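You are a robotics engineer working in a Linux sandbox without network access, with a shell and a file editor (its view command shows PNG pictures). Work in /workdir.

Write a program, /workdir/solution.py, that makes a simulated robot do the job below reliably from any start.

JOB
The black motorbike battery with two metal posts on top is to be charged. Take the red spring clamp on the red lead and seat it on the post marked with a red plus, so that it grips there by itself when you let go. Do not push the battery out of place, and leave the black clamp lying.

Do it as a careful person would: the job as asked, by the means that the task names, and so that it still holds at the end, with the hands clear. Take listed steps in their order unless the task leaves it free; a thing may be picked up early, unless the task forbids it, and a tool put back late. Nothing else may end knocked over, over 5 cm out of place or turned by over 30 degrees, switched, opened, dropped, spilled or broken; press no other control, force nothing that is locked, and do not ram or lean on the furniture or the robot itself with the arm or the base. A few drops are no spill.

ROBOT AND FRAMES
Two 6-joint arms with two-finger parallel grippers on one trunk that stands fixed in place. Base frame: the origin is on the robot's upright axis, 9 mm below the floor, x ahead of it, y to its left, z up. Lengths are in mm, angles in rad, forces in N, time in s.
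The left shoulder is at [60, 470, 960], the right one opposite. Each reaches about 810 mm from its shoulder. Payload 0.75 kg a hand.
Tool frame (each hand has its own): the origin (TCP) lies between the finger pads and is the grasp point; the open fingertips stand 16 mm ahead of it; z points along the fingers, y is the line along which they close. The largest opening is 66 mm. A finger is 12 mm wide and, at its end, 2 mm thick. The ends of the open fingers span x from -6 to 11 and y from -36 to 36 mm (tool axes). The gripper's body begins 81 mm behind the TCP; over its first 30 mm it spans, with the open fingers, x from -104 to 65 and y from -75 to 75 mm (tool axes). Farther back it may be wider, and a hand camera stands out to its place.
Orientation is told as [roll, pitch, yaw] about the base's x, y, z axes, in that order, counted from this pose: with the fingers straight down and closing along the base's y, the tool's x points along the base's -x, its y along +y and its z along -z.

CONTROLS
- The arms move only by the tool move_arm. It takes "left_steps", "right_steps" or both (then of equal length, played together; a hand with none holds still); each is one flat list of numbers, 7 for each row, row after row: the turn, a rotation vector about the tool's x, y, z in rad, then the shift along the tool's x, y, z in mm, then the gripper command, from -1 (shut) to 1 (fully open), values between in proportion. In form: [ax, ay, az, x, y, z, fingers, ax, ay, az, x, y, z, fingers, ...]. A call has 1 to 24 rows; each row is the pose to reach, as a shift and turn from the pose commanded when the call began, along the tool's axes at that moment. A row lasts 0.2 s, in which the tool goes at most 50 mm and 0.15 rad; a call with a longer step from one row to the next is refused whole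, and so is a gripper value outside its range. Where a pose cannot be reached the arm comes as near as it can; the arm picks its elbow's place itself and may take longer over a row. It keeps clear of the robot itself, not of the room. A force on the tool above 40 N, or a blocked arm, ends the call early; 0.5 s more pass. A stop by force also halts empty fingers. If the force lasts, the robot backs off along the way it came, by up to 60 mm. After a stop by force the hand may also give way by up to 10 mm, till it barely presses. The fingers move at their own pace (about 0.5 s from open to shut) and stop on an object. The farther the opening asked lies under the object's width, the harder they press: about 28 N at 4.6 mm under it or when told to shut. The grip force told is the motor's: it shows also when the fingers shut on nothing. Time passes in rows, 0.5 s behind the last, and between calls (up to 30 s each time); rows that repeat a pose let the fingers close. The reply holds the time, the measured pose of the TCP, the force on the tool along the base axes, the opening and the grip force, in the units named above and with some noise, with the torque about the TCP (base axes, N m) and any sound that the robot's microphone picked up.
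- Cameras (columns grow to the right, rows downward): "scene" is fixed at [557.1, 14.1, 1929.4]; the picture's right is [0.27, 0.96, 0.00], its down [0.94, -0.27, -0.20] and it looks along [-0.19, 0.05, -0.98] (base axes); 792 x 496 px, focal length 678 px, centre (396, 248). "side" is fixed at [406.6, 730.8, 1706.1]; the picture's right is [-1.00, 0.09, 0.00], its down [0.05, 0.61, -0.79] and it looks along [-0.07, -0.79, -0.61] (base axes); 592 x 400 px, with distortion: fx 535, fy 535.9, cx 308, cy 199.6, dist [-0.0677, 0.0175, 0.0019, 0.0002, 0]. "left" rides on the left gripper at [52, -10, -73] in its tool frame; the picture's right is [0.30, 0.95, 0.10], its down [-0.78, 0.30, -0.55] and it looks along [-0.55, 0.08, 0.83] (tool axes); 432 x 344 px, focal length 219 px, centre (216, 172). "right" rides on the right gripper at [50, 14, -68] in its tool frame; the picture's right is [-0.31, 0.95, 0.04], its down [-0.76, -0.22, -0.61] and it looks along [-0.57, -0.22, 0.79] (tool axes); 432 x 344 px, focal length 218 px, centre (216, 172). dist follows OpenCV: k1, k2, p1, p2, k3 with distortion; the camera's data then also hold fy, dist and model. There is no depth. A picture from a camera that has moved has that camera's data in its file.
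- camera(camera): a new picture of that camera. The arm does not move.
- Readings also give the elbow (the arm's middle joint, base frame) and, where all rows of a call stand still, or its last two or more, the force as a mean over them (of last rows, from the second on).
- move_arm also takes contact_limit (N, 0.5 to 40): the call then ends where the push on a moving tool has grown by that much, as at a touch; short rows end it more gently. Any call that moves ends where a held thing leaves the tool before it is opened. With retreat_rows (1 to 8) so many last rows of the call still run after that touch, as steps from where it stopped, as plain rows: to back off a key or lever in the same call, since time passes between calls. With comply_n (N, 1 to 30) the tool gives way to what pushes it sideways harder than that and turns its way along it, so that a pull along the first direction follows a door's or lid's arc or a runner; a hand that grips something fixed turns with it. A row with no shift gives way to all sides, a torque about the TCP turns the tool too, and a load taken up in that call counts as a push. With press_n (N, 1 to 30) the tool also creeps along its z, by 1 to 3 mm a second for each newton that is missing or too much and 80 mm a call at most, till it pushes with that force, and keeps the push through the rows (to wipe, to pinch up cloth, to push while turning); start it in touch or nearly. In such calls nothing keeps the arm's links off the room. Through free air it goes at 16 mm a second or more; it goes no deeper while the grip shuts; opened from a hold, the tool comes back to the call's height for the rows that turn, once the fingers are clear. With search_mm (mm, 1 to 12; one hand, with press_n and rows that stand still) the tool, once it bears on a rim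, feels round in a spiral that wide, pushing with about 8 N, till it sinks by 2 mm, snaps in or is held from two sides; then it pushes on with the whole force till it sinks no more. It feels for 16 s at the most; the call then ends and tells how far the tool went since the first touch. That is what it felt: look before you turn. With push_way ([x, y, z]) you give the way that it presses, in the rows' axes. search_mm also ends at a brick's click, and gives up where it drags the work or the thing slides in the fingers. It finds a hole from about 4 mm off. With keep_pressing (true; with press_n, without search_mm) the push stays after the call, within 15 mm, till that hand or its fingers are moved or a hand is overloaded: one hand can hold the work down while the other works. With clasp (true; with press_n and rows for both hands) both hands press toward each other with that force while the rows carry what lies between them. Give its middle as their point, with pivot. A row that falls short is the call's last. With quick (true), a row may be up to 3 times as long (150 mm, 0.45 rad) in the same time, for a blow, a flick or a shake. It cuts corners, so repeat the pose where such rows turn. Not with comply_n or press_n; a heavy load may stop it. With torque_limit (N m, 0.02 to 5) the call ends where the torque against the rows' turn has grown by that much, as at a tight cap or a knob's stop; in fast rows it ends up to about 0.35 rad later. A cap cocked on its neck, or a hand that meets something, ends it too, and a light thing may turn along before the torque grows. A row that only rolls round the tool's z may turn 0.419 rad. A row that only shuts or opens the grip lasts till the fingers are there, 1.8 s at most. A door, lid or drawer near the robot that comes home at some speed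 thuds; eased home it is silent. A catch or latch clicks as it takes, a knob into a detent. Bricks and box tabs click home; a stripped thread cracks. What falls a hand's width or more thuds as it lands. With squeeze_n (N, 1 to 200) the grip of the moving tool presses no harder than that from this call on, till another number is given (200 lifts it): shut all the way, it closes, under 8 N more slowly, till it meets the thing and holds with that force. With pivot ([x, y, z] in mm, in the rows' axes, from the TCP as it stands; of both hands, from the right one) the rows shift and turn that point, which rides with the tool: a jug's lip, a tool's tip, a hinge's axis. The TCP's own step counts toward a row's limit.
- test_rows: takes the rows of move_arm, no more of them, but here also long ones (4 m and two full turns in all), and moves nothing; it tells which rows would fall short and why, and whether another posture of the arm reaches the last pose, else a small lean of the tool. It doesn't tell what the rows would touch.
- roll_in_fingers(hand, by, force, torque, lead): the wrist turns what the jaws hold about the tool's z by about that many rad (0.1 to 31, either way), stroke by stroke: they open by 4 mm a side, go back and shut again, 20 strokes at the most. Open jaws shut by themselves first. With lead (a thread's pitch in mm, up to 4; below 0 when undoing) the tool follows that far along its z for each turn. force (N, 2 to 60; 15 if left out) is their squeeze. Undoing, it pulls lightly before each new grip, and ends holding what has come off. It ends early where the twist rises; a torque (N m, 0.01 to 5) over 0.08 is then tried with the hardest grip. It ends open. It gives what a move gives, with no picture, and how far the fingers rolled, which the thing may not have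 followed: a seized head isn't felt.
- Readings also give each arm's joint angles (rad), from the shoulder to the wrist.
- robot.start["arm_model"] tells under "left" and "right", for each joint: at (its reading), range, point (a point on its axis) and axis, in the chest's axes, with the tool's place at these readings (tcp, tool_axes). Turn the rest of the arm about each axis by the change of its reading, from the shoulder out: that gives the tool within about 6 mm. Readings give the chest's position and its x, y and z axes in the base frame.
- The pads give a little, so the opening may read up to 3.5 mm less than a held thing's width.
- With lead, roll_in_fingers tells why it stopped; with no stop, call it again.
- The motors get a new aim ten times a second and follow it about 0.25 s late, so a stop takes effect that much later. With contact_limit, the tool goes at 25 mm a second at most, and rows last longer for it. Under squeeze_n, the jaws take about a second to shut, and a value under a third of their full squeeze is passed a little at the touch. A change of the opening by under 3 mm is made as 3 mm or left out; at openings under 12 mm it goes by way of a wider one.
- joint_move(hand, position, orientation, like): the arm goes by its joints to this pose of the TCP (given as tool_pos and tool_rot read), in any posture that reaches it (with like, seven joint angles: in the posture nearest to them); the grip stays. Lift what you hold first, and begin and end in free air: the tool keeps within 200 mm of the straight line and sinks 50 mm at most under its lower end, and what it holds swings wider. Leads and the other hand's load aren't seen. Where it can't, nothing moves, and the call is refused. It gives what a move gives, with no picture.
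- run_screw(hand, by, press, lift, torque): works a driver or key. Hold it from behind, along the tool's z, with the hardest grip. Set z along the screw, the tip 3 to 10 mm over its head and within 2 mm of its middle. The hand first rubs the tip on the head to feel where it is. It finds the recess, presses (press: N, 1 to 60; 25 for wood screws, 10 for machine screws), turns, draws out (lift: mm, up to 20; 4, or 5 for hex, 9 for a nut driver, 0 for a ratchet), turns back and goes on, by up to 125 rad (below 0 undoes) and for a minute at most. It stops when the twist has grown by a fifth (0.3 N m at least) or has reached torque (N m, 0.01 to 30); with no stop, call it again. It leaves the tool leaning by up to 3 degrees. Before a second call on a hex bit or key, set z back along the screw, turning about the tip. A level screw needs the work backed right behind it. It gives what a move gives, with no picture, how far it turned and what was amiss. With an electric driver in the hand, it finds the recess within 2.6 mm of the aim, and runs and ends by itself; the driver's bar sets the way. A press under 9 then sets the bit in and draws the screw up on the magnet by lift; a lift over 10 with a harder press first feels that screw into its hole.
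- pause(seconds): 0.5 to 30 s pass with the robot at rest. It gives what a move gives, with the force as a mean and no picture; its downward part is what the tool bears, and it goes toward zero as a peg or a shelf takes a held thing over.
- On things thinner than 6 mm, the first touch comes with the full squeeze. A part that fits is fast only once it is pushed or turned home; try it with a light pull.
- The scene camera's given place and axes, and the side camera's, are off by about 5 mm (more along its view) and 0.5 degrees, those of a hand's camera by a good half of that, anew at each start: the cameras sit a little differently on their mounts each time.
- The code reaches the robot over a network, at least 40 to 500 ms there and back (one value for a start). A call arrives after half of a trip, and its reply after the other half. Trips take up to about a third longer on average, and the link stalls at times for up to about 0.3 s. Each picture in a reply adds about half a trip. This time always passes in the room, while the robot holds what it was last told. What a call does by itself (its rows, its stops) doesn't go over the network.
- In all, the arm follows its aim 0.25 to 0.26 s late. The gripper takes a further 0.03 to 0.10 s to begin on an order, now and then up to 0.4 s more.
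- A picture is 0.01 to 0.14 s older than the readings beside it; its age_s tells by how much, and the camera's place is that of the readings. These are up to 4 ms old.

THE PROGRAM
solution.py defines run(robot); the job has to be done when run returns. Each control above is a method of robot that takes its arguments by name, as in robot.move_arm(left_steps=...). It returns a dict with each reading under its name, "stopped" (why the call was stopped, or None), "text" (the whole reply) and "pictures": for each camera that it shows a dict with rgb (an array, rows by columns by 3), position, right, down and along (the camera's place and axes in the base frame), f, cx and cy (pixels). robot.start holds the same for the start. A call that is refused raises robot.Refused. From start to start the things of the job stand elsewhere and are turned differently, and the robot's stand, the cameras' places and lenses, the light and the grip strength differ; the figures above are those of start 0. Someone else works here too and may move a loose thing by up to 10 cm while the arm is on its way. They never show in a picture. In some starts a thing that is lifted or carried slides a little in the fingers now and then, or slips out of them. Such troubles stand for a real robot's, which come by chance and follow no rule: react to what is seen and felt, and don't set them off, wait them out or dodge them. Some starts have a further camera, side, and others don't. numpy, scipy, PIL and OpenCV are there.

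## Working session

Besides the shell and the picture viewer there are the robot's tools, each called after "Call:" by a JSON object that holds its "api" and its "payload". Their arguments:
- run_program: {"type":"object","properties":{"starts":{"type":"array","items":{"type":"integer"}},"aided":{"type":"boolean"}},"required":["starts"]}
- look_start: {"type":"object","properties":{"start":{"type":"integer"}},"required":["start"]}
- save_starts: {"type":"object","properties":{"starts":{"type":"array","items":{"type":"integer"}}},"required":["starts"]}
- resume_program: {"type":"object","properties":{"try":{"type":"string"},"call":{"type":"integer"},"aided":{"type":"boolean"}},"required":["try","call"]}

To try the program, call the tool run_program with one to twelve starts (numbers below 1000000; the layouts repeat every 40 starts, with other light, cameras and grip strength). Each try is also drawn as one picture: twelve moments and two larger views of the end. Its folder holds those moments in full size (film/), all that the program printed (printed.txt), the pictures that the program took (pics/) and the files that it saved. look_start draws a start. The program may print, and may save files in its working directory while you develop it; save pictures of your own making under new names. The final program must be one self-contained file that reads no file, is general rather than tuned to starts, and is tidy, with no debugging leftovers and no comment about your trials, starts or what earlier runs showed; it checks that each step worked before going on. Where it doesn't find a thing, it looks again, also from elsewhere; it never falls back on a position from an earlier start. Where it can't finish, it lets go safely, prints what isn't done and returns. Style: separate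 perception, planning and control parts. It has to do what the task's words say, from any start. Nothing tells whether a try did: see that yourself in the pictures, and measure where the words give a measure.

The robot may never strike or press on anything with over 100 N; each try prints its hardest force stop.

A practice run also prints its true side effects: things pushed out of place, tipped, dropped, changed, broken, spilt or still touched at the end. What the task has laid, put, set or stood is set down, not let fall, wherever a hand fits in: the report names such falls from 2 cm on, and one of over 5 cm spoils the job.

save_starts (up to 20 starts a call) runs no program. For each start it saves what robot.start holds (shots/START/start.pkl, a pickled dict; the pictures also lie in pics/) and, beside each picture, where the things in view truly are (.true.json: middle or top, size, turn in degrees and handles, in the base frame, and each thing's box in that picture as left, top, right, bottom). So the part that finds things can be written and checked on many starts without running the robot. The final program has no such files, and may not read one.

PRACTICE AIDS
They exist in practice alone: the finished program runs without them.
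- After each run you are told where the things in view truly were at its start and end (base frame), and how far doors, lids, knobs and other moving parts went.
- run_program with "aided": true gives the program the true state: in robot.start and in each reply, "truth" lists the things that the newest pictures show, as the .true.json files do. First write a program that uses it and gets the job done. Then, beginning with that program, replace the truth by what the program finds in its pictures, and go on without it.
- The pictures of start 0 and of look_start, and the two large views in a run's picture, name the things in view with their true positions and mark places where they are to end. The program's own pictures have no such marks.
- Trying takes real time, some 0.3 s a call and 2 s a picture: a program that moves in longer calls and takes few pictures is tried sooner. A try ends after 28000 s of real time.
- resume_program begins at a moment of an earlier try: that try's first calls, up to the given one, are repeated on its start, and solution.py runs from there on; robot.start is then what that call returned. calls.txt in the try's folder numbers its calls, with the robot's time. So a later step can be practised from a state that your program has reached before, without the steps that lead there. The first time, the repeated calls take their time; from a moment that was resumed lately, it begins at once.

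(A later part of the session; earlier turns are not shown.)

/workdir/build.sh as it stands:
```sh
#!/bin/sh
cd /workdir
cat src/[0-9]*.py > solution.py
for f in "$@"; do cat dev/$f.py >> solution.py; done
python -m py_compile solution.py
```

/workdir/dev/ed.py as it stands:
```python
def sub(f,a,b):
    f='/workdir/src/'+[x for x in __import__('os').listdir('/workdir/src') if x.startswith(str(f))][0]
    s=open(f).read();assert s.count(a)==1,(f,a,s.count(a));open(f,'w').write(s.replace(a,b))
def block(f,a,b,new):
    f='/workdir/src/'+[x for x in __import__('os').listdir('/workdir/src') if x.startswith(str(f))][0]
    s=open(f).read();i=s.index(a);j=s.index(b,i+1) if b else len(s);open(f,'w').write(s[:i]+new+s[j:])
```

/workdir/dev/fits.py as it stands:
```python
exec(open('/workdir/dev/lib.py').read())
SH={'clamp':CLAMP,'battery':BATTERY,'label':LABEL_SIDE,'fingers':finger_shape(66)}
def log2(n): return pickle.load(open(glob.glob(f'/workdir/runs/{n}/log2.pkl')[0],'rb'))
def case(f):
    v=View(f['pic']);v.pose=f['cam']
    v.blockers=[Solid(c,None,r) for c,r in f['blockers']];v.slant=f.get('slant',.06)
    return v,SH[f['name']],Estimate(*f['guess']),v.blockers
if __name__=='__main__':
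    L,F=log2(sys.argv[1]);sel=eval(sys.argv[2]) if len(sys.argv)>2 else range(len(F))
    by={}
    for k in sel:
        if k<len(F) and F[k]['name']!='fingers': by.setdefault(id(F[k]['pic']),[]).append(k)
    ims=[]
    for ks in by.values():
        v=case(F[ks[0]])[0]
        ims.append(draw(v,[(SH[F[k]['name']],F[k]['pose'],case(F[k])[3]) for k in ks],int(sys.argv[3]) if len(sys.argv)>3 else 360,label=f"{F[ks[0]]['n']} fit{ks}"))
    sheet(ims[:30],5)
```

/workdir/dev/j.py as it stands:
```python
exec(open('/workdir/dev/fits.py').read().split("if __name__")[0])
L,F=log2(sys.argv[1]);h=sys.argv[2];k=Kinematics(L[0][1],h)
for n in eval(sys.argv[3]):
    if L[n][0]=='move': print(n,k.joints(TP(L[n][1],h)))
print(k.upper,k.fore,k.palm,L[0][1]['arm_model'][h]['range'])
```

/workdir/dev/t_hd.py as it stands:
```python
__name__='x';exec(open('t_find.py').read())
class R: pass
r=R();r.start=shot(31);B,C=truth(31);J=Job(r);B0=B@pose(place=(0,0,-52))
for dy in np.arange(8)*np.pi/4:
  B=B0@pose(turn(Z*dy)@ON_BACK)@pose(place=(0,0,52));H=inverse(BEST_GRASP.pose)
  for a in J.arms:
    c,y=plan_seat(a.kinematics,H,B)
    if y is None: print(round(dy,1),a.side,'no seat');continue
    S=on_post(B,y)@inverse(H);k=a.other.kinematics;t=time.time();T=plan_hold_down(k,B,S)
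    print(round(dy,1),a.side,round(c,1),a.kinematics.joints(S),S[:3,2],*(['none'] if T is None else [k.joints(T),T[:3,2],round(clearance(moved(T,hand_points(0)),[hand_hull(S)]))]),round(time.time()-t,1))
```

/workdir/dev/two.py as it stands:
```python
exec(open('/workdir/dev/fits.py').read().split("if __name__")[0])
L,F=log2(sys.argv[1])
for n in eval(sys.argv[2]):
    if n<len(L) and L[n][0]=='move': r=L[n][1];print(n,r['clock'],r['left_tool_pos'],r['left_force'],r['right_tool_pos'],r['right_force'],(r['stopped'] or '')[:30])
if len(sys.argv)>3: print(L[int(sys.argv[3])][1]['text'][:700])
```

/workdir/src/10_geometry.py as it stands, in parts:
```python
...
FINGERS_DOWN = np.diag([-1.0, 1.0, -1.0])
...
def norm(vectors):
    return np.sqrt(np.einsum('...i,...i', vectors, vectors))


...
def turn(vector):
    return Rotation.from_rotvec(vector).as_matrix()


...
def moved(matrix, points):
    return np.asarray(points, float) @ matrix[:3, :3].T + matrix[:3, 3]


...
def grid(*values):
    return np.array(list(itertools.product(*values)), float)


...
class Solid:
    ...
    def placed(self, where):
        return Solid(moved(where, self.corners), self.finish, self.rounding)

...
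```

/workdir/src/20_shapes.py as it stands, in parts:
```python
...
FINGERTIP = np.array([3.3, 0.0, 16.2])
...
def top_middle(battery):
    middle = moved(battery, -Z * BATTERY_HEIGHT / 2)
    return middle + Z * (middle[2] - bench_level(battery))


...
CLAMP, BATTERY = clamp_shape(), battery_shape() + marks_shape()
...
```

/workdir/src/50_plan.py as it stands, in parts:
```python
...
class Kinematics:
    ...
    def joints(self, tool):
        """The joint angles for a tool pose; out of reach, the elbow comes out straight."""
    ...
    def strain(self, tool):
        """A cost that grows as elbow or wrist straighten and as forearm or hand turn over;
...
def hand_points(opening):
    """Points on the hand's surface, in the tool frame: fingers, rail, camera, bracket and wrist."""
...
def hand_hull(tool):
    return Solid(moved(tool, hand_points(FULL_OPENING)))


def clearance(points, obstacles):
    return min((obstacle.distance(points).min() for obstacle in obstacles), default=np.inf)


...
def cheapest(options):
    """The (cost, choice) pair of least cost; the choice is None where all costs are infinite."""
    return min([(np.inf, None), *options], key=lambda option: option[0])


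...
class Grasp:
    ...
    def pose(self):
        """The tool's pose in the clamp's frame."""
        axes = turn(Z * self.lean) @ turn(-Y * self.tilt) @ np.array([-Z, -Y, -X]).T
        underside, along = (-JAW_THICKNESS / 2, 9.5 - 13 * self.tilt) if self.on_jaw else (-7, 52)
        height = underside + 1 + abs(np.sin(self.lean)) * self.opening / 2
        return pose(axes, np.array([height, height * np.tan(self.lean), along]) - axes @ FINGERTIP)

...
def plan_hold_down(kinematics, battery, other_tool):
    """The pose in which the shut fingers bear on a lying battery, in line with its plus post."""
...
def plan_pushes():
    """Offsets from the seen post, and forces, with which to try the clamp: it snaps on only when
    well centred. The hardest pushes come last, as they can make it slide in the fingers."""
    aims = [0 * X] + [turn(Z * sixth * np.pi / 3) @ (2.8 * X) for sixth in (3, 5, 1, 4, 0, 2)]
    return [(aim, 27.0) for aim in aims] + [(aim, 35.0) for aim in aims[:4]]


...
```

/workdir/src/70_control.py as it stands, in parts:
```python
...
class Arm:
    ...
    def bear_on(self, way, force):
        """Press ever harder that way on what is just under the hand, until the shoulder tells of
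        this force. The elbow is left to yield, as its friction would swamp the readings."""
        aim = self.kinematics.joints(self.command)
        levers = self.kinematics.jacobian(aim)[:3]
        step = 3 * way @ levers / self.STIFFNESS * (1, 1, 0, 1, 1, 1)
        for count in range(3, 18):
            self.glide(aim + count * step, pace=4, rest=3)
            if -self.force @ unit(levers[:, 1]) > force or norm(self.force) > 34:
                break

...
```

Call:
{"api": "run_program", "payload": {"starts": [191,271,111,31], "aided": true}}

```text
start 191: the program ran to its end; ended at 154 s after 67 calls; force stops 0; side effects: none; picture: runs/054_start191/film.png
truly, at the start (base frame, mm): charging clamp middle [389.0, 149.0, 888.0], turned -80.0 degrees; motorbike battery middle [403.0, 43.0, 924.0], turned 91.0 degrees; charging clamp middle [383.0, 257.0, 888.0], turned -87.0 degrees; battery pack middle [441.0, -241.0, 907.0], turned -83.0 degrees; black charging lead middle [500.0, 337.0, 884.0]; red charging lead middle [572.0, 105.0, 884.0]; battery pack middle [566.0, -243.0, 907.0], turned -78.0 degrees; charger mode dial middle [667.0, 116.0, 966.0], turned to 0.0 degrees (shut 0.0, open 90.0); battery charger switch middle [663.0, 189.0, 938.0], turned to 0.0 degrees (shut 0.0, open 90.0)
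truly, at the end (base frame, mm): charging clamp middle [315.0, 105.0, 924.0], turned 85.0 degrees; motorbike battery middle [421.0, 42.0, 924.0], turned 85.0 degrees; clean spark plug middle [466.0, -511.0, 890.0], turned 14.0 degrees; charging clamp middle [383.0, 257.0, 888.0], turned -87.0 degrees; black charging lead middle [500.0, 337.0, 884.0]; sooty spark plug middle [542.0, -527.0, 890.0], turned -33.0 degrees; battery pack middle [441.0, -241.0, 907.0], turned -83.0 degrees
truly, parts that move: charger mode dial turns from 0 (shut) to 90 (open) degrees: 0 at the start, 0 to 0 on the way, 0 at the end; battery charger switch turns from 0 (shut) to 90 (open) degrees: 0 at the start, 0 to 0 on the way, 0 at the end; electrics bench first drawer slides from 0 (shut) to 440 (open) mm: 0 at the start, 0 to 0 on the way, 0 at the end; electrics bench second drawer slides from 0 (shut) to 440 (open) mm: 0 at the start, 0 to 0 on the way, 0 at the end; electrics bench third drawer slides from 0 (shut) to 440 (open) mm: 56 at the start, 56 to 56 on the way, 56 at the end; tool pack charger switch turns from 0 (shut) to 90 (open) degrees: 0 at the start, 0 to 0 on the way, 0 at the end; spark plug tester switch turns from 0 (shut) to 90 (open) degrees: 0 at the start, 0 to 0 on the way, 0 at the end

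start 271: the program ran to its end; ended at 131 s after 61 calls; force stops 0; side effects: none; picture: runs/054_start271/film.png
truly, at the start (base frame, mm): charging clamp middle [389.0, 149.0, 888.0], turned -80.0 degrees; motorbike battery middle [403.0, 43.0, 924.0], turned 91.0 degrees; charging clamp middle [383.0, 257.0, 888.0], turned -87.0 degrees; clean spark plug middle [466.0, -511.0, 890.0], turned 14.0 degrees; sooty spark plug middle [542.0, -527.0, 890.0], turned -33.0 degrees; battery pack middle [441.0, -241.0, 907.0], turned -83.0 degrees; red charging lead middle [572.0, 105.0, 884.0]; black charging lead middle [500.0, 337.0, 884.0]; battery pack middle [566.0, -243.0, 907.0], turned -78.0 degrees; charger mode dial middle [667.0, 116.0, 966.0], turned to 0.0 degrees (shut 0.0, open 90.0)
truly, at the end (base frame, mm): charging clamp middle [291.0, 95.0, 924.0], turned 91.0 degrees; motorbike battery middle [403.0, 42.0, 924.0], turned 91.0 degrees; clean spark plug middle [466.0, -511.0, 890.0], turned 14.0 degrees; charging clamp middle [383.0, 257.0, 888.0], turned -87.0 degrees; black charging lead middle [500.0, 337.0, 884.0]; sooty spark plug middle [542.0, -527.0, 890.0], turned -33.0 degrees; battery pack middle [441.0, -241.0, 907.0], turned -83.0 degrees; battery pack middle [566.0, -243.0, 907.0], turned -78.0 degrees
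truly, parts that move: charger mode dial turns from 0 (shut) to 90 (open) degrees: 0 at the start, 0 to 0 on the way, 0 at the end; battery charger switch turns from 0 (shut) to 90 (open) degrees: 0 at the start, 0 to 0 on the way, 0 at the end; electrics bench first drawer slides from 0 (shut) to 440 (open) mm: 0 at the start, 0 to 0 on the way, 0 at the end; electrics bench second drawer slides from 0 (shut) to 440 (open) mm: 0 at the start, 0 to 0 on the way, 0 at the end; electrics bench third drawer slides from 0 (shut) to 440 (open) mm: 56 at the start, 56 to 56 on the way, 56 at the end; tool pack charger switch turns from 0 (shut) to 90 (open) degrees: 0 at the start, 0 to 0 on the way, 0 at the end; spark plug tester switch turns from 0 (shut) to 90 (open) degrees: 0 at the start, 0 to 0 on the way, 0 at the end; spark plug tester hood turns from 0 (shut) to 100 (open) degrees: -0 at the start, -0 to -0 on the way, -0 at the end

start 111: the program ran to its end; ended at 121 s after 56 calls; force stops 0; side effects: none; picture: runs/054_start111/film.png
truly, at the start (base frame, mm): charging clamp middle [389.0, 149.0, 888.0], turned -80.0 degrees; motorbike battery middle [403.0, 43.0, 924.0], turned 91.0 degrees; charging clamp middle [383.0, 257.0, 888.0], turned -87.0 degrees; clean spark plug middle [466.0, -511.0, 890.0], turned 14.0 degrees; black charging lead middle [500.0, 337.0, 884.0]; sooty spark plug middle [542.0, -527.0, 890.0], turned -33.0 degrees; battery pack middle [441.0, -241.0, 907.0], turned -83.0 degrees; red charging lead middle [572.0, 105.0, 884.0]; battery charger switch middle [663.0, 189.0, 938.0], turned to 0.0 degrees (shut 0.0, open 90.0); charger mode dial middle [667.0, 116.0, 966.0], turned to 0.0 degrees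 (shut 0.0, open 90.0); battery pack middle [566.0, -243.0, 907.0], turned -78.0 degrees
truly, at the end (base frame, mm): charging clamp middle [291.0, 96.0, 924.0], turned 90.0 degrees; motorbike battery middle [403.0, 43.0, 924.0], turned 90.0 degrees; clean spark plug middle [466.0, -511.0, 890.0], turned 14.0 degrees; charging clamp middle [383.0, 257.0, 888.0], turned -87.0 degrees; black charging lead middle [500.0, 337.0, 884.0]; sooty spark plug middle [542.0, -527.0, 890.0], turned -33.0 degrees; battery pack middle [441.0, -241.0, 907.0], turned -83.0 degrees
truly, parts that move: battery charger switch turns from 0 (shut) to 90 (open) degrees: 0 at the start, 0 to 0 on the way, 0 at the end; charger mode dial turns from 0 (shut) to 90 (open) degrees: 0 at the start, 0 to 0 on the way, 0 at the end; electrics bench first drawer slides from 0 (shut) to 440 (open) mm: 0 at the start, 0 to 0 on the way, 0 at the end; electrics bench second drawer slides from 0 (shut) to 440 (open) mm: 0 at the start, 0 to 0 on the way, 0 at the end; electrics bench third drawer slides from 0 (shut) to 440 (open) mm: 56 at the start, 56 to 56 on the way, 56 at the end; tool pack charger switch turns from 0 (shut) to 90 (open) degrees: 0 at the start, 0 to 0 on the way, 0 at the end; spark plug tester switch turns from 0 (shut) to 90 (open) degrees: 0 at the start, 0 to 0 on the way, 0 at the end; spark plug tester hood turns from 0 (shut) to 100 (open) degrees: -0 at the start, -0 to -0 on the way, -0 at the end

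start 31: the program ran to its end; ended at 112 s after 53 calls; force stops 0; side effects: none; picture: runs/054_start31/film.png
truly, at the start (base frame, mm): charging clamp middle [389.0, 149.0, 888.0], turned -80.0 degrees; motorbike battery middle [403.0, 43.0, 924.0], turned 91.0 degrees; charging clamp middle [383.0, 257.0, 888.0], turned -87.0 degrees; clean spark plug middle [466.0, -511.0, 890.0], turned 14.0 degrees; black charging lead middle [500.0, 337.0, 884.0]; sooty spark plug middle [542.0, -527.0, 890.0], turned -33.0 degrees; battery pack middle [441.0, -241.0, 907.0], turned -83.0 degrees; red charging lead middle [572.0, 105.0, 884.0]; battery pack middle [566.0, -243.0, 907.0], turned -78.0 degrees; battery charger switch middle [663.0, 189.0, 938.0], turned to 0.0 degrees (shut 0.0, open 90.0); charger mode dial middle [667.0, 116.0, 966.0], turned to 0.0 degrees (shut 0.0, open 90.0)
truly, at the end (base frame, mm): charging clamp middle [291.0, 96.0, 924.0], turned 91.0 degrees; motorbike battery middle [403.0, 43.0, 924.0], turned 91.0 degrees; clean spark plug middle [466.0, -511.0, 890.0], turned 14.0 degrees; charging clamp middle [383.0, 257.0, 888.0], turned -87.0 degrees; black charging lead middle [500.0, 337.0, 884.0]; sooty spark plug middle [542.0, -527.0, 890.0], turned -33.0 degrees; battery pack middle [441.0, -241.0, 907.0], turned -83.0 degrees; battery pack middle [566.0, -243.0, 907.0], turned -78.0 degrees
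truly, parts that move: battery charger switch turns from 0 (shut) to 90 (open) degrees: 0 at the start, 0 to 0 on the way, 0 at the end; charger mode dial turns from 0 (shut) to 90 (open) degrees: 0 at the start, 0 to 0 on the way, 0 at the end; electrics bench first drawer slides from 0 (shut) to 440 (open) mm: 0 at the start, 0 to 0 on the way, 0 at the end; electrics bench second drawer slides from 0 (shut) to 440 (open) mm: 0 at the start, 0 to 0 on the way, 0 at the end; electrics bench third drawer slides from 0 (shut) to 440 (open) mm: 56 at the start, 56 to 56 on the way, 56 at the end; tool pack charger switch turns from 0 (shut) to 90 (open) degrees: 0 at the start, 0 to 0 on the way, 0 at the end; spark plug tester switch turns from 0 (shut) to 90 (open) degrees: 0 at the start, 0 to 0 on the way, 0 at the end; spark plug tester hood turns from 0 (shut) to 100 (open) degrees: -0 at the start, -0 to -0 on the way, -0 at the end
```

```bash
cd /workdir && for s in 191 271 111 31; do echo == $s; grep "Setback\|grips\|Not done\|TOUCH\|snap\|stopped" runs/054_start$s/printed.txt | cut -c1-170; done; python dev/two.py 054_start191 "range(26,61)"
```

```text
== 191
TOUCH l true [1.2 0. ] drift [-0.4 -0.2  0.7] tilts 90,90 yaws 90.0,91.0 at [403.0, 43.0, 924.0]
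TOUCH l true [-1.7  2. ] drift [-0.5  0.2  0.5] tilts 90,90 yaws 88.0,88.0 at [412.0, 43.0, 924.0]
58 l push_on>press 123.3 [344.9, 104.5, 945.0] e,w 1.67 0.66 F [-25.05, 13.5, -1.92] gap 20.9  snap
The red clamp grips the plus post.
== 271
TOUCH l true [0.2 1. ] drift [0.8 0.2 0.4] tilts 90,90 yaws 90.0,91.0 at [402.0, 43.0, 924.0]
52 l push_on>press 101.2 [327.4, 103.3, 946.5] e,w 1.7 0.726 F [-25.37, 14.29, 2.3] gap 21.0  snap
The red clamp grips the plus post.
== 111
TOUCH l true [-0.8  0. ] drift [-0.5 -0.   0.3] tilts 91,90 yaws 91.0,90.0 at [403.0, 43.0, 924.0]
47 l push_on>press 92.1 [315.6, 96.4, 936.2] e,w 1.72 0.681 F [-17.79, 7.85, 1.73] gap 20.9  snap
The red clamp grips the plus post.
== 31
TOUCH l true [0.2 0. ] drift [-0.1 -0.1  0.3] tilts 90,90 yaws 91.0,91.0 at [403.0, 43.0, 924.0]
44 l push_on>press 83.1 [317.3, 99.0, 944.2] e,w 1.75 0.609 F [-23.91, 18.88, 2.44] gap 20.8  snap
The red clamp grips the plus post.
26 65.8 [262.0, 112.4, 975.3] [0.2, -0.6, 4.1] [436.6, 66.9, 1023.0] [-13.7, -17.7, -3.2] 
27 68.3 [262.0, 112.4, 975.3] [-1.4, -0.3, 4.4] [437.0, 74.2, 997.7] [2.7, 1.9, 5.7] 
28 71.3 [262.0, 112.5, 975.3] [0.1, 0.2, 4.6] [431.9, 75.0, 981.6] [-6.2, -7.5, 9.4] 
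29 73.3 [262.0, 112.5, 975.3] [-0.7, 0.4, 4.7] [430.6, 76.3, 981.6] [-7.8, -9.8, 11.0] 
30 75.2 [262.0, 112.5, 975.3] [0.2, 0.1, 5.5] [429.4, 77.1, 981.5] [3.2, 3.0, 18.5] 
31 77.2 [262.0, 112.5, 975.2] [-0.9, 0.0, 4.2] [427.6, 77.9, 981.5] [-1.0, -1.1, 19.5] 
32 79.2 [262.0, 112.5, 975.2] [-0.7, -0.2, 4.8] [424.8, 78.7, 981.6] [-14.5, -16.1, 20.4] 
33 81.2 [262.0, 112.5, 975.2] [-0.5, 0.3, 5.2] [423.1, 79.4, 981.3] [-4.3, -4.6, 29.0] 
34 83.6 [275.4, 126.1, 960.5] [-5.8, 11.2, -1.6] [423.1, 79.4, 981.3] [-3.5, -4.2, 28.4] 
36 86.5 [291.8, 103.9, 945.8] [-6.6, 13.0, -0.2] [423.1, 79.4, 981.3] [-2.6, -4.6, 28.6] 
38 89.3 [299.4, 100.0, 943.4] [-8.1, 12.1, -0.9] [423.1, 79.4, 981.3] [-3.2, -5.0, 28.5] 
40 92.5 [300.0, 98.4, 945.0] [-9.6, 12.2, -2.3] [423.1, 79.4, 981.3] [-3.8, -5.1, 28.7] 
42 95.4 [315.3, 99.7, 945.8] [-10.9, 13.2, -3.7] [423.1, 79.4, 981.3] [-2.9, -5.5, 29.1] 
43 97.5 [319.1, 99.3, 945.9] [-17.1, 13.4, -1.9] [423.0, 79.5, 981.3] [-3.3, -3.8, 28.3] 
45 99.8 [319.5, 99.3, 945.8] [-23.9, 14.6, -0.5] [422.8, 79.7, 981.2] [-2.6, -5.1, 28.9] 
46 101.5 [324.7, 100.3, 946.3] [-19.6, 10.4, -0.3] [422.7, 79.9, 981.2] [-3.0, -4.1, 28.5] 
47 103.5 [330.5, 102.2, 946.3] [-24.5, 13.6, -4.6] [422.8, 79.8, 981.4] [-13.9, -16.8, 23.3] 
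48 106.7 [321.4, 100.6, 945.1] [-5.8, 8.1, -2.4] [422.9, 79.8, 981.5] [-12.4, -15.6, 24.0] 
49 109.3 [301.9, 100.9, 945.1] [-7.3, 12.2, -0.6] [422.9, 79.8, 981.5] [-13.4, -16.6, 23.0] 
51 112.3 [312.2, 102.6, 946.3] [-9.6, 11.8, -2.9] [422.9, 79.8, 981.5] [-13.6, -16.2, 23.2] 
53 115.2 [326.5, 101.4, 942.6] [-10.6, 11.1, -3.2] [422.9, 79.8, 981.5] [-12.7, -15.7, 23.1] 
54 117.3 [331.4, 101.6, 943.2] [-19.1, 12.6, -0.8] [422.8, 79.8, 981.4] [-13.1, -15.9, 23.6] 
56 119.6 [335.9, 101.2, 944.3] [-14.3, 4.7, 0.3] [422.8, 80.0, 981.4] [-8.5, -9.7, 25.6] 
57 121.5 [337.8, 102.1, 944.6] [-22.6, 8.9, -0.3] [422.7, 80.2, 981.3] [-7.8, -9.9, 26.8] 
58 123.3 [344.9, 104.5, 945.0] [-26.7, 14.2, -2.5] [422.4, 80.7, 981.4] [-5.8, -8.1, 27.1] 
59 126.4 [344.6, 104.8, 945.8] [4.9, 3.1, -1.6] [422.3, 80.8, 981.7] [-5.9, -7.1, 29.0] 
60 129.9 [344.3, 104.7, 945.9] [5.5, 2.4, -0.2] [437.0, 73.3, 999.9] [18.4, 20.4, 0.6] 
```

```bash
cd /workdir && for s in 054_start271 054_start111 054_start31 053_start231 053_start71; do echo == $s; grep "bear_on" runs/$s/printed.txt | cut -c1-120; done; python dev/j.py 054_start191 right "(27,28,30,33,47,58)";  python dev/j.py 053_start271 right "(26,27,31,43)"
```

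```text
== 054_start271
29 r battery_held>bear_on 64.4 [434.2, 74.7, 981.8] e,w 0.84 0.759 F [-9.21, -10.94, 2.6] gap 0.0  
30 r battery_held>bear_on 66.2 [434.2, 74.8, 981.7] e,w 0.83 0.763 F [-9.23, -11.64, 6.8] gap 0.0  
31 r battery_held>bear_on 68.0 [434.3, 74.9, 981.7] e,w 0.82 0.777 F [-11.47, -16.67, 9.86] gap 0.0  
32 r battery_held>bear_on 69.8 [434.3, 74.9, 981.7] e,w 0.82 0.782 F [-9.17, -14.24, 13.21] gap 0.0  
33 r battery_held>bear_on 71.6 [434.4, 74.9, 981.7] e,w 0.81 0.787 F [-10.62, -16.92, 16.62] gap 0.0  
34 r battery_held>bear_on 73.4 [434.4, 74.8, 981.7] e,w 0.81 0.787 F [4.93, -0.56, 26.76] gap 0.0  
== 054_start111
29 r battery_held>bear_on 63.6 [438.1, 86.1, 981.4] e,w 0.78 0.756 F [-9.92, -12.19, 7.2] gap 0.0  
30 r battery_held>bear_on 65.5 [436.0, 88.4, 981.5] e,w 0.76 0.775 F [-11.28, -12.75, 11.01] gap 0.0  
31 r battery_held>bear_on 67.3 [436.0, 88.6, 981.4] e,w 0.76 0.771 F [-3.68, -4.9, 17.56] gap 0.0  
32 r battery_held>bear_on 69.1 [432.5, 90.5, 981.5] e,w 0.76 0.775 F [-9.35, -11.93, 19.08] gap 0.0  
33 r battery_held>bear_on 70.9 [430.4, 91.4, 981.4] e,w 0.76 0.777 F [-9.8, -11.37, 22.96] gap 0.0  
== 054_start31
27 r battery_held>bear_on 58.4 [435.3, 66.6, 981.5] e,w 0.65 0.99 F [-7.39, -10.16, 6.47] gap 0.0  
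28 r battery_held>bear_on 60.1 [435.4, 66.6, 981.4] e,w 0.64 0.995 F [-9.82, -15.4, 8.05] gap 0.0  
29 r battery_held>bear_on 61.9 [435.5, 66.5, 981.4] e,w 0.64 0.995 F [-3.09, -6.63, 14.55] gap 0.0  
30 r battery_held>bear_on 63.6 [435.5, 66.5, 981.5] e,w 0.63 1.002 F [-1.66, -6.17, 18.15] gap 0.0  
31 r battery_held>bear_on 65.4 [435.4, 66.5, 981.4] e,w 0.63 1.005 F [-9.21, -17.75, 16.32] gap 0.0  
32 r battery_held>bear_on 67.2 [435.5, 66.6, 981.4] e,w 0.62 1.012 F [0.5, -5.6, 26.61] gap 0.0  
== 053_start231
33 r battery_held>bear_on 72.4 [432.4, 75.5, 984.9] e,w 0.6 1.004 F [-10.73, -15.96, 7.24] gap 0.0  
34 r battery_held>bear_on 74.3 [432.5, 75.5, 984.9] e,w 0.6 1.0 F [-11.55, -18.04, 9.75] gap 0.0  
35 r battery_held>bear_on 76.2 [432.5, 75.5, 984.9] e,w 0.59 1.012 F [-9.91, -18.02, 13.01] gap 0.0  
36 r battery_held>bear_on 78.0 [432.7, 75.6, 984.8] e,w 0.59 1.012 F [14.12, 12.32, 31.27] gap 0.0  
== 053_start71
28 r battery_held>bear_on 70.0 [432.6, 78.9, 982.0] e,w 0.5 1.077 F [-17.57, -23.03, -5.85] gap 0.0  
29 r battery_held>bear_on 71.9 [433.0, 79.4, 981.8] e,w 0.51 1.072 F [-0.22, -2.01, 7.88] gap 0.0  
30 r battery_held>bear_on 73.8 [432.9, 79.3, 981.8] e,w 0.51 1.072 F [-6.93, -11.48, 6.0] gap 0.0  
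31 r battery_held>bear_on 75.7 [432.9, 79.3, 981.8] e,w 0.5 1.079 F [0.0, -2.86, 12.3] gap 0.0  
32 r battery_held>bear_on 77.6 [433.0, 79.3, 981.7] e,w 0.49 1.086 F [13.66, 12.64, 23.39] gap 0.0  
33 r battery_held>bear_on 79.5 [433.0, 79.3, 981.8] e,w 0.49 1.091 F [-0.79, -5.93, 18.34] gap 0.0  
34 r battery_held>bear_on 81.4 [433.0, 79.2, 981.8] e,w 0.48 1.093 F [4.59, 0.53, 23.63] gap 0.0  
27 [ 0.87 -0.75  0.88  0.54  0.7   1.62]
28 [ 0.87 -0.73  0.89  0.54  0.71  1.61]
30 [ 0.87 -0.72  0.88  0.54  0.72  1.62]
33 [ 0.88 -0.72  0.87  0.55  0.74  1.61]
47 [ 0.88 -0.72  0.87  0.55  0.74  1.61]
58 [ 0.88 -0.72  0.86  0.54  0.75  1.61]
305.83552769421664 299.9745822565639 199.71514714713055 [[-3.05433, 3.05433], [-1.81514, 1.22173], [0.0, 0.0], [0.03491, 3.10669], [-3.05433, 3.05433], [-1.8326, 2.19911], [-3.05433, 3.05433]]
26 [ 0.91 -0.6   0.5   0.22  1.06  1.38]
27 [ 0.91 -0.57  0.5   0.22  1.08  1.38]
31 [ 0.91 -0.56  0.47  0.22  1.1   1.38]
43 [ 0.91 -0.56  0.47  0.22  1.1   1.38]
305.894916597187 299.8795925033913 199.7074610524104 [[-3.05433, 3.05433], [-1.81514, 1.22173], [0.0, 0.0], [0.03491, 3.10669], [-3.05433, 3.05433], [-1.8326, 2.19911], [-3.05433, 3.05433]]
```

```bash
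cd /workdir && export OMP_NUM_THREADS=1 OPENBLAS_NUM_THREADS=1 && python dev/j.py 054_start271 right "(34,)" | head -1;python dev/j.py 054_start111 right "(33,)" | head -1;python dev/j.py 054_start31 right "(32,)" | head -1; python - <<'E'
exec(open('dev/ed.py').read())
block(50,'def plan_hold_down(','def plan_pushes(','''def plan_hold_down(kinematics, battery, other_tool):
    """The pose in which the shut fingers bear on a lying battery, in line with its plus post, and
    not with their smooth backs."""
    spot = np.append(moved(battery, (45, 0, -90))[:2], top_middle(battery)[2])
    body = hand_points(0.0)[hand_points(0.0)[:, 2] < -50]
    obstacles = [hand_hull(other_tool), *placed(BATTERY, battery)]
    leans, options = np.linspace(-0.75, 0.75, 11), []
    for x, y, roll in grid(leans, leans, np.arange(12) * np.pi / 6):
        axes = turn((x, y, 0)) @ turn(Z * roll) @ FINGERS_DOWN
        tool = pose(axes, spot - axes @ FINGERTIP)
        if abs(axes[2, 1]) < 0.42 and (cost := kinematics.strain(tool)) < np.inf:
            _, _, elbow, _, _, hand_roll = kinematics.joints(tool)
            cost += x**2 + y**2 + 4 * max(0, 1.2 - elbow) ** 2 + 0.05 * abs(hand_roll)
            if (room := clearance(moved(tool, body), obstacles)) > 15:
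                options.append((cost + 0.002 * max(0, 45 - room) ** 2, tool))
    return cheapest(options)[1]


''')
E
./build.sh; cd dev; python t_hd.py | cut -c1-200
```

```text
34 [ 0.87 -0.7   0.81  0.48  0.79  1.66]
33 [ 0.89 -0.66  0.76  0.49  0.78  1.67]
32 [ 0.9  -0.64  0.63  0.23  1.01  1.34]
0.0 left 0.2 [-1.02 -1.24  1.73  0.23  0.61  1.89] [ 0.35 -0.32 -0.88] [ 0.94 -0.64  0.65  0.13  0.9   0.37] [ 0.28  0.56 -0.78] 28 0.1
0.0 right 0.2 [ 1.19 -0.73  0.95 -0.22  0.83 -1.79] [ 0.34  0.4  -0.85] [-0.65 -0.93  1.07 -0.39  1.18 -0.02] [ 0.   -0.43 -0.9 ] 43 0.3
0.8 left 0.2 [-1.34 -1.02  1.64  1.21  0.81  0.  ] [ 0.76 -0.25 -0.6 ] [ 0.97 -0.63  0.61  0.24  1.02 -0.14] [ 0.14  0.56 -0.81] 23 0.1
0.8 right 0.7 [ 1.34 -0.66  0.88 -0.71  1.39 -2.56] [ 0.63 -0.13 -0.77] [-0.73 -1.02  1.17 -0.24  1.23 -0.15] [ 0.   -0.3  -0.96] 63 0.4
1.6 left 3.8 [-1.36 -0.28  0.36  1.06  1.71  0.03] [ 0.81  0.36 -0.47] [ 1.04 -0.71  0.71  0.1   1.11 -0.03] [ 0.14  0.43 -0.89] 21 0.2
1.6 right 0.2 [ 1.24 -1.03  1.76 -1.65  0.71 -2.37] [ 0.81  0.36 -0.47] [-0.93 -1.05  1.2   0.03  1.21  0.1 ] [ 0.15 -0.15 -0.98] 77 0.4
2.4 left no seat
2.4 right 0.3 [ 0.71 -0.99  1.49  0.84  0.56  0.74] [ 0.17  0.67 -0.72] [-0.97 -1.04  1.21 -0.05  1.07  0.09] [ 0.15 -0.29 -0.94] 70 0.4
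3.1 left no seat
3.1 right 2.6 [ 0.54 -0.4   0.59  1.1   1.38  0.08] [-0.36  0.81 -0.47] [-1.04 -0.93  1.06  0.12  1.03 -0.03] [ 0.29 -0.29 -0.91] 88 0.3
3.9 left 0.5 [-0.61 -0.78  1.06 -0.55  0.91 -1.06] [ 0.1  -0.57 -0.81] [ 0.9  -0.98  1.18  0.06  0.84 -0.17] [ 0.29  0.43 -0.86] 79 0.2
3.9 right no seat
4.7 left 0.2 [-0.73 -1.07  1.51  0.03  0.58 -2.26] [ 0.4  -0.34 -0.85] [ 0.83 -0.89  1.09  0.26  0.74 -0.35] [ 0.28  0.56 -0.78] 78 0.2
4.7 right no seat
5.5 left 0.8 [-1.04 -1.08  1.56  0.71  0.98  2.58] [ 0.57  0.1  -0.81] [ 0.86 -0.74  0.85  0.21  0.82  2.34] [ 0.28  0.56 -0.78] 48 0.1
5.5 right no seat
```

```bash
cd /workdir && export OMP_NUM_THREADS=1 OPENBLAS_NUM_THREADS=1 && python - <<'E'
exec(open('dev/ed.py').read())
sub(50,'abs(axes[2, 1]) < 0.42','abs(axes[2, 1]) < 0.58')
sub(50,'(45, 0, -90)','(38, 0, -90)')
sub(70,'norm(self.force) > 34','norm(self.force) > 31')
E
./build.sh; cd dev; python t_hd.py | cut -c1-200 | head -4; cd ..; ./build.sh tail one touch
```

```text
0.0 left 0.2 [-1.02 -1.24  1.73  0.23  0.61  1.89] [ 0.35 -0.32 -0.88] [ 0.85 -0.68  0.79  0.48  0.83  1.69] [ 0.14  0.68 -0.72] 43 0.2
0.0 right 0.2 [ 1.19 -0.73  0.95 -0.22  0.83 -1.79] [ 0.34  0.4  -0.85] [-0.67 -0.93  1.06 -0.38  1.17  1.53] [ 0.   -0.43 -0.9 ] 45 0.4
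0.8 left 0.2 [-1.34 -1.02  1.64  1.21  0.81  0.  ] [ 0.76 -0.25 -0.6 ] [ 0.95 -0.65  0.65  0.25  1.    1.4 ] [ 0.14  0.56 -0.81] 29 0.2
0.8 right 0.7 [ 1.34 -0.66  0.88 -0.71  1.39 -2.56] [ 0.63 -0.13 -0.77] [-0.83 -1.    1.12  0.01  1.24 -0.31] [ 0.15 -0.15 -0.98] 43 0.5
```

Call:
{"api": "run_program", "payload": {"starts": [191,111,151], "aided": true}}

```text
start 191: the program ran to its end; ended at 134 s after 55 calls; force stops 0; side effects: none; picture: runs/055_start191/film.png
truly, at the start (base frame, mm): charging clamp middle [389.0, 149.0, 888.0], turned -80.0 degrees; motorbike battery middle [403.0, 43.0, 924.0], turned 91.0 degrees; charging clamp middle [383.0, 257.0, 888.0], turned -87.0 degrees; battery pack middle [441.0, -241.0, 907.0], turned -83.0 degrees; black charging lead middle [500.0, 337.0, 884.0]; red charging lead middle [572.0, 105.0, 884.0]; battery pack middle [566.0, -243.0, 907.0], turned -78.0 degrees; charger mode dial middle [667.0, 116.0, 966.0], turned to 0.0 degrees (shut 0.0, open 90.0); battery charger switch middle [663.0, 189.0, 938.0], turned to 0.0 degrees (shut 0.0, open 90.0)
truly, at the end (base frame, mm): charging clamp middle [291.0, 96.0, 924.0], turned 91.0 degrees; motorbike battery middle [403.0, 43.0, 924.0], turned 91.0 degrees; clean spark plug middle [466.0, -511.0, 890.0], turned 14.0 degrees; charging clamp middle [383.0, 257.0, 888.0], turned -87.0 degrees; black charging lead middle [500.0, 337.0, 884.0]; sooty spark plug middle [542.0, -527.0, 890.0], turned -33.0 degrees; battery pack middle [441.0, -241.0, 907.0], turned -83.0 degrees
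truly, parts that move: charger mode dial turns from 0 (shut) to 90 (open) degrees: 0 at the start, 0 to 0 on the way, 0 at the end; battery charger switch turns from 0 (shut) to 90 (open) degrees: 0 at the start, 0 to 0 on the way, 0 at the end; electrics bench first drawer slides from 0 (shut) to 440 (open) mm: 0 at the start, 0 to 0 on the way, 0 at the end; electrics bench second drawer slides from 0 (shut) to 440 (open) mm: 0 at the start, 0 to 0 on the way, 0 at the end; electrics bench third drawer slides from 0 (shut) to 440 (open) mm: 56 at the start, 56 to 56 on the way, 56 at the end; tool pack charger switch turns from 0 (shut) to 90 (open) degrees: 0 at the start, 0 to 0 on the way, 0 at the end; spark plug tester switch turns from 0 (shut) to 90 (open) degrees: 0 at the start, 0 to 0 on the way, 0 at the end; spark plug tester hood turns from 0 (shut) to 100 (open) degrees: -0 at the start, -0 to -0 on the way, -0 at the end

start 111: the program ran to its end; ended at 128 s after 60 calls; force stops 0; side effects: none; picture: runs/055_start111/film.png
truly, at the start (base frame, mm): charging clamp middle [389.0, 149.0, 888.0], turned -80.0 degrees; motorbike battery middle [403.0, 43.0, 924.0], turned 91.0 degrees; charging clamp middle [383.0, 257.0, 888.0], turned -87.0 degrees; clean spark plug middle [466.0, -511.0, 890.0], turned 14.0 degrees; black charging lead middle [500.0, 337.0, 884.0]; sooty spark plug middle [542.0, -527.0, 890.0], turned -33.0 degrees; battery pack middle [441.0, -241.0, 907.0], turned -83.0 degrees; red charging lead middle [572.0, 105.0, 884.0]; battery charger switch middle [663.0, 189.0, 938.0], turned to 0.0 degrees (shut 0.0, open 90.0); charger mode dial middle [667.0, 116.0, 966.0], turned to 0.0 degrees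 (shut 0.0, open 90.0); battery pack middle [566.0, -243.0, 907.0], turned -78.0 degrees
truly, at the end (base frame, mm): charging clamp middle [291.0, 96.0, 924.0], turned 90.0 degrees; motorbike battery middle [403.0, 43.0, 924.0], turned 90.0 degrees; clean spark plug middle [466.0, -511.0, 890.0], turned 14.0 degrees; charging clamp middle [383.0, 257.0, 888.0], turned -87.0 degrees; black charging lead middle [500.0, 337.0, 884.0]; sooty spark plug middle [542.0, -527.0, 890.0], turned -33.0 degrees; battery pack middle [441.0, -241.0, 907.0], turned -83.0 degrees
truly, parts that move: battery charger switch turns from 0 (shut) to 90 (open) degrees: 0 at the start, 0 to 0 on the way, 0 at the end; charger mode dial turns from 0 (shut) to 90 (open) degrees: 0 at the start, 0 to 0 on the way, 0 at the end; electrics bench first drawer slides from 0 (shut) to 440 (open) mm: 0 at the start, 0 to 0 on the way, 0 at the end; electrics bench second drawer slides from 0 (shut) to 440 (open) mm: 0 at the start, 0 to 0 on the way, 0 at the end; electrics bench third drawer slides from 0 (shut) to 440 (open) mm: 56 at the start, 56 to 56 on the way, 56 at the end; tool pack charger switch turns from 0 (shut) to 90 (open) degrees: 0 at the start, 0 to 0 on the way, 0 at the end; spark plug tester switch turns from 0 (shut) to 90 (open) degrees: 0 at the start, 0 to 0 on the way, 0 at the end; spark plug tester hood turns from 0 (shut) to 100 (open) degrees: -0 at the start, -0 to -0 on the way, -0 at the end

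start 151: the program ran to its end; ended at 121 s after 55 calls; force stops 0; side effects: none; picture: runs/055_start151/film.png
truly, at the start (base frame, mm): charging clamp middle [389.0, 149.0, 888.0], turned -80.0 degrees; motorbike battery middle [403.0, 43.0, 924.0], turned 91.0 degrees; charging clamp middle [383.0, 257.0, 888.0], turned -87.0 degrees; clean spark plug middle [466.0, -511.0, 890.0], turned 14.0 degrees; sooty spark plug middle [542.0, -527.0, 890.0], turned -33.0 degrees; battery pack middle [441.0, -241.0, 907.0], turned -83.0 degrees; black charging lead middle [500.0, 337.0, 884.0]; red charging lead middle [572.0, 105.0, 884.0]; battery pack middle [566.0, -243.0, 907.0], turned -78.0 degrees; charger mode dial middle [667.0, 116.0, 966.0], turned to 0.0 degrees (shut 0.0, open 90.0)
truly, at the end (base frame, mm): charging clamp middle [291.0, 96.0, 924.0], turned 91.0 degrees; motorbike battery middle [403.0, 43.0, 924.0], turned 91.0 degrees; clean spark plug middle [466.0, -511.0, 890.0], turned 14.0 degrees; charging clamp middle [383.0, 257.0, 888.0], turned -87.0 degrees; black charging lead middle [500.0, 337.0, 884.0]; sooty spark plug middle [542.0, -527.0, 890.0], turned -33.0 degrees; battery pack middle [441.0, -241.0, 907.0], turned -83.0 degrees
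truly, parts that move: charger mode dial turns from 0 (shut) to 90 (open) degrees: 0 at the start, 0 to 0 on the way, 0 at the end; battery charger switch turns from 0 (shut) to 90 (open) degrees: 0 at the start, 0 to 0 on the way, 0 at the end; electrics bench first drawer slides from 0 (shut) to 440 (open) mm: 0 at the start, 0 to 0 on the way, 0 at the end; electrics bench second drawer slides from 0 (shut) to 440 (open) mm: 0 at the start, 0 to 0 on the way, 0 at the end; electrics bench third drawer slides from 0 (shut) to 440 (open) mm: 56 at the start, 56 to 56 on the way, 56 at the end; tool pack charger switch turns from 0 (shut) to 90 (open) degrees: 0 at the start, 0 to 0 on the way, 0 at the end; spark plug tester switch turns from 0 (shut) to 90 (open) degrees: 0 at the start, 0 to 0 on the way, 0 at the end; spark plug tester hood turns from 0 (shut) to 100 (open) degrees: -0 at the start, -0 to -0 on the way, -0 at the end
```

```bash
cd /workdir && for s in 191 111 151; do echo == $s; grep "Setback\|grips\|Not done\|TOUCH\|snap\|stopped" runs/055_start$s/printed.txt | cut -c1-170; grep "bear_on" runs/055_start$s/printed.txt | sed -n '1p;$p' | cut -c1-120; done; rm -rf keep/src_055; cp -r src keep/src_055; ls keep; ls -d runs/* | tail -3
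```

```text
== 191
TOUCH l true [0.2 0. ] drift [ 0.3 -0.5  0.6] tilts 90,90 yaws 90.0,91.0 at [403.0, 43.0, 924.0]
46 l push_on>press 103.1 [317.2, 99.8, 945.1] e,w 1.73 0.641 F [-27.02, 14.46, 2.05] gap 21.2  snap
The red clamp grips the plus post.
28 r battery_held>bear_on 72.7 [432.1, 67.7, 981.1] e,w 0.78 0.84 F [-8.83, -12.58, 2.52] gap 0.0  
33 r battery_held>bear_on 82.4 [432.3, 67.7, 981.0] e,w 0.77 0.855 F [3.03, -3.18, 25.25] gap 0.0  
== 111
TOUCH l true [-0.8  0. ] drift [-0.5  0.3  0.1] tilts 90,90 yaws 91.0,90.0 at [403.0, 43.0, 924.0]
51 l push_on>press 99.2 [315.9, 96.2, 934.2] e,w 1.74 0.644 F [-16.99, 7.07, 3.48] gap 20.9  snap
The red clamp grips the plus post.
32 r battery_held>bear_on 68.9 [442.5, 77.7, 982.3] e,w 0.68 0.895 F [-9.04, -14.33, 9.23] gap 0.0  
37 r battery_held>bear_on 78.0 [442.6, 77.4, 982.2] e,w 0.68 0.897 F [-13.31, -21.31, 21.37] gap 0.0  
== 151
TOUCH l true [0.2 0. ] drift [0.2 0.2 0.1] tilts 91,90 yaws 90.0,91.0 at [403.0, 43.0, 924.0]
46 l push_on>press 91.1 [314.3, 96.4, 936.7] e,w 1.73 0.668 F [-18.99, 11.88, 0.96] gap 21.0  snap
The red clamp grips the plus post.
28 r battery_held>bear_on 63.4 [428.0, 65.7, 981.0] e,w 0.8 0.846 F [-7.53, -11.76, 5.42] gap 0.0  
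34 r battery_held>bear_on 74.3 [428.2, 65.8, 981.0] e,w 0.77 0.88 F [-4.0, -12.47, 25.74] gap 0.0  
src_034
src_041
src_042
src_043
src_055
runs/055_start111
runs/055_start151
runs/055_start191
```

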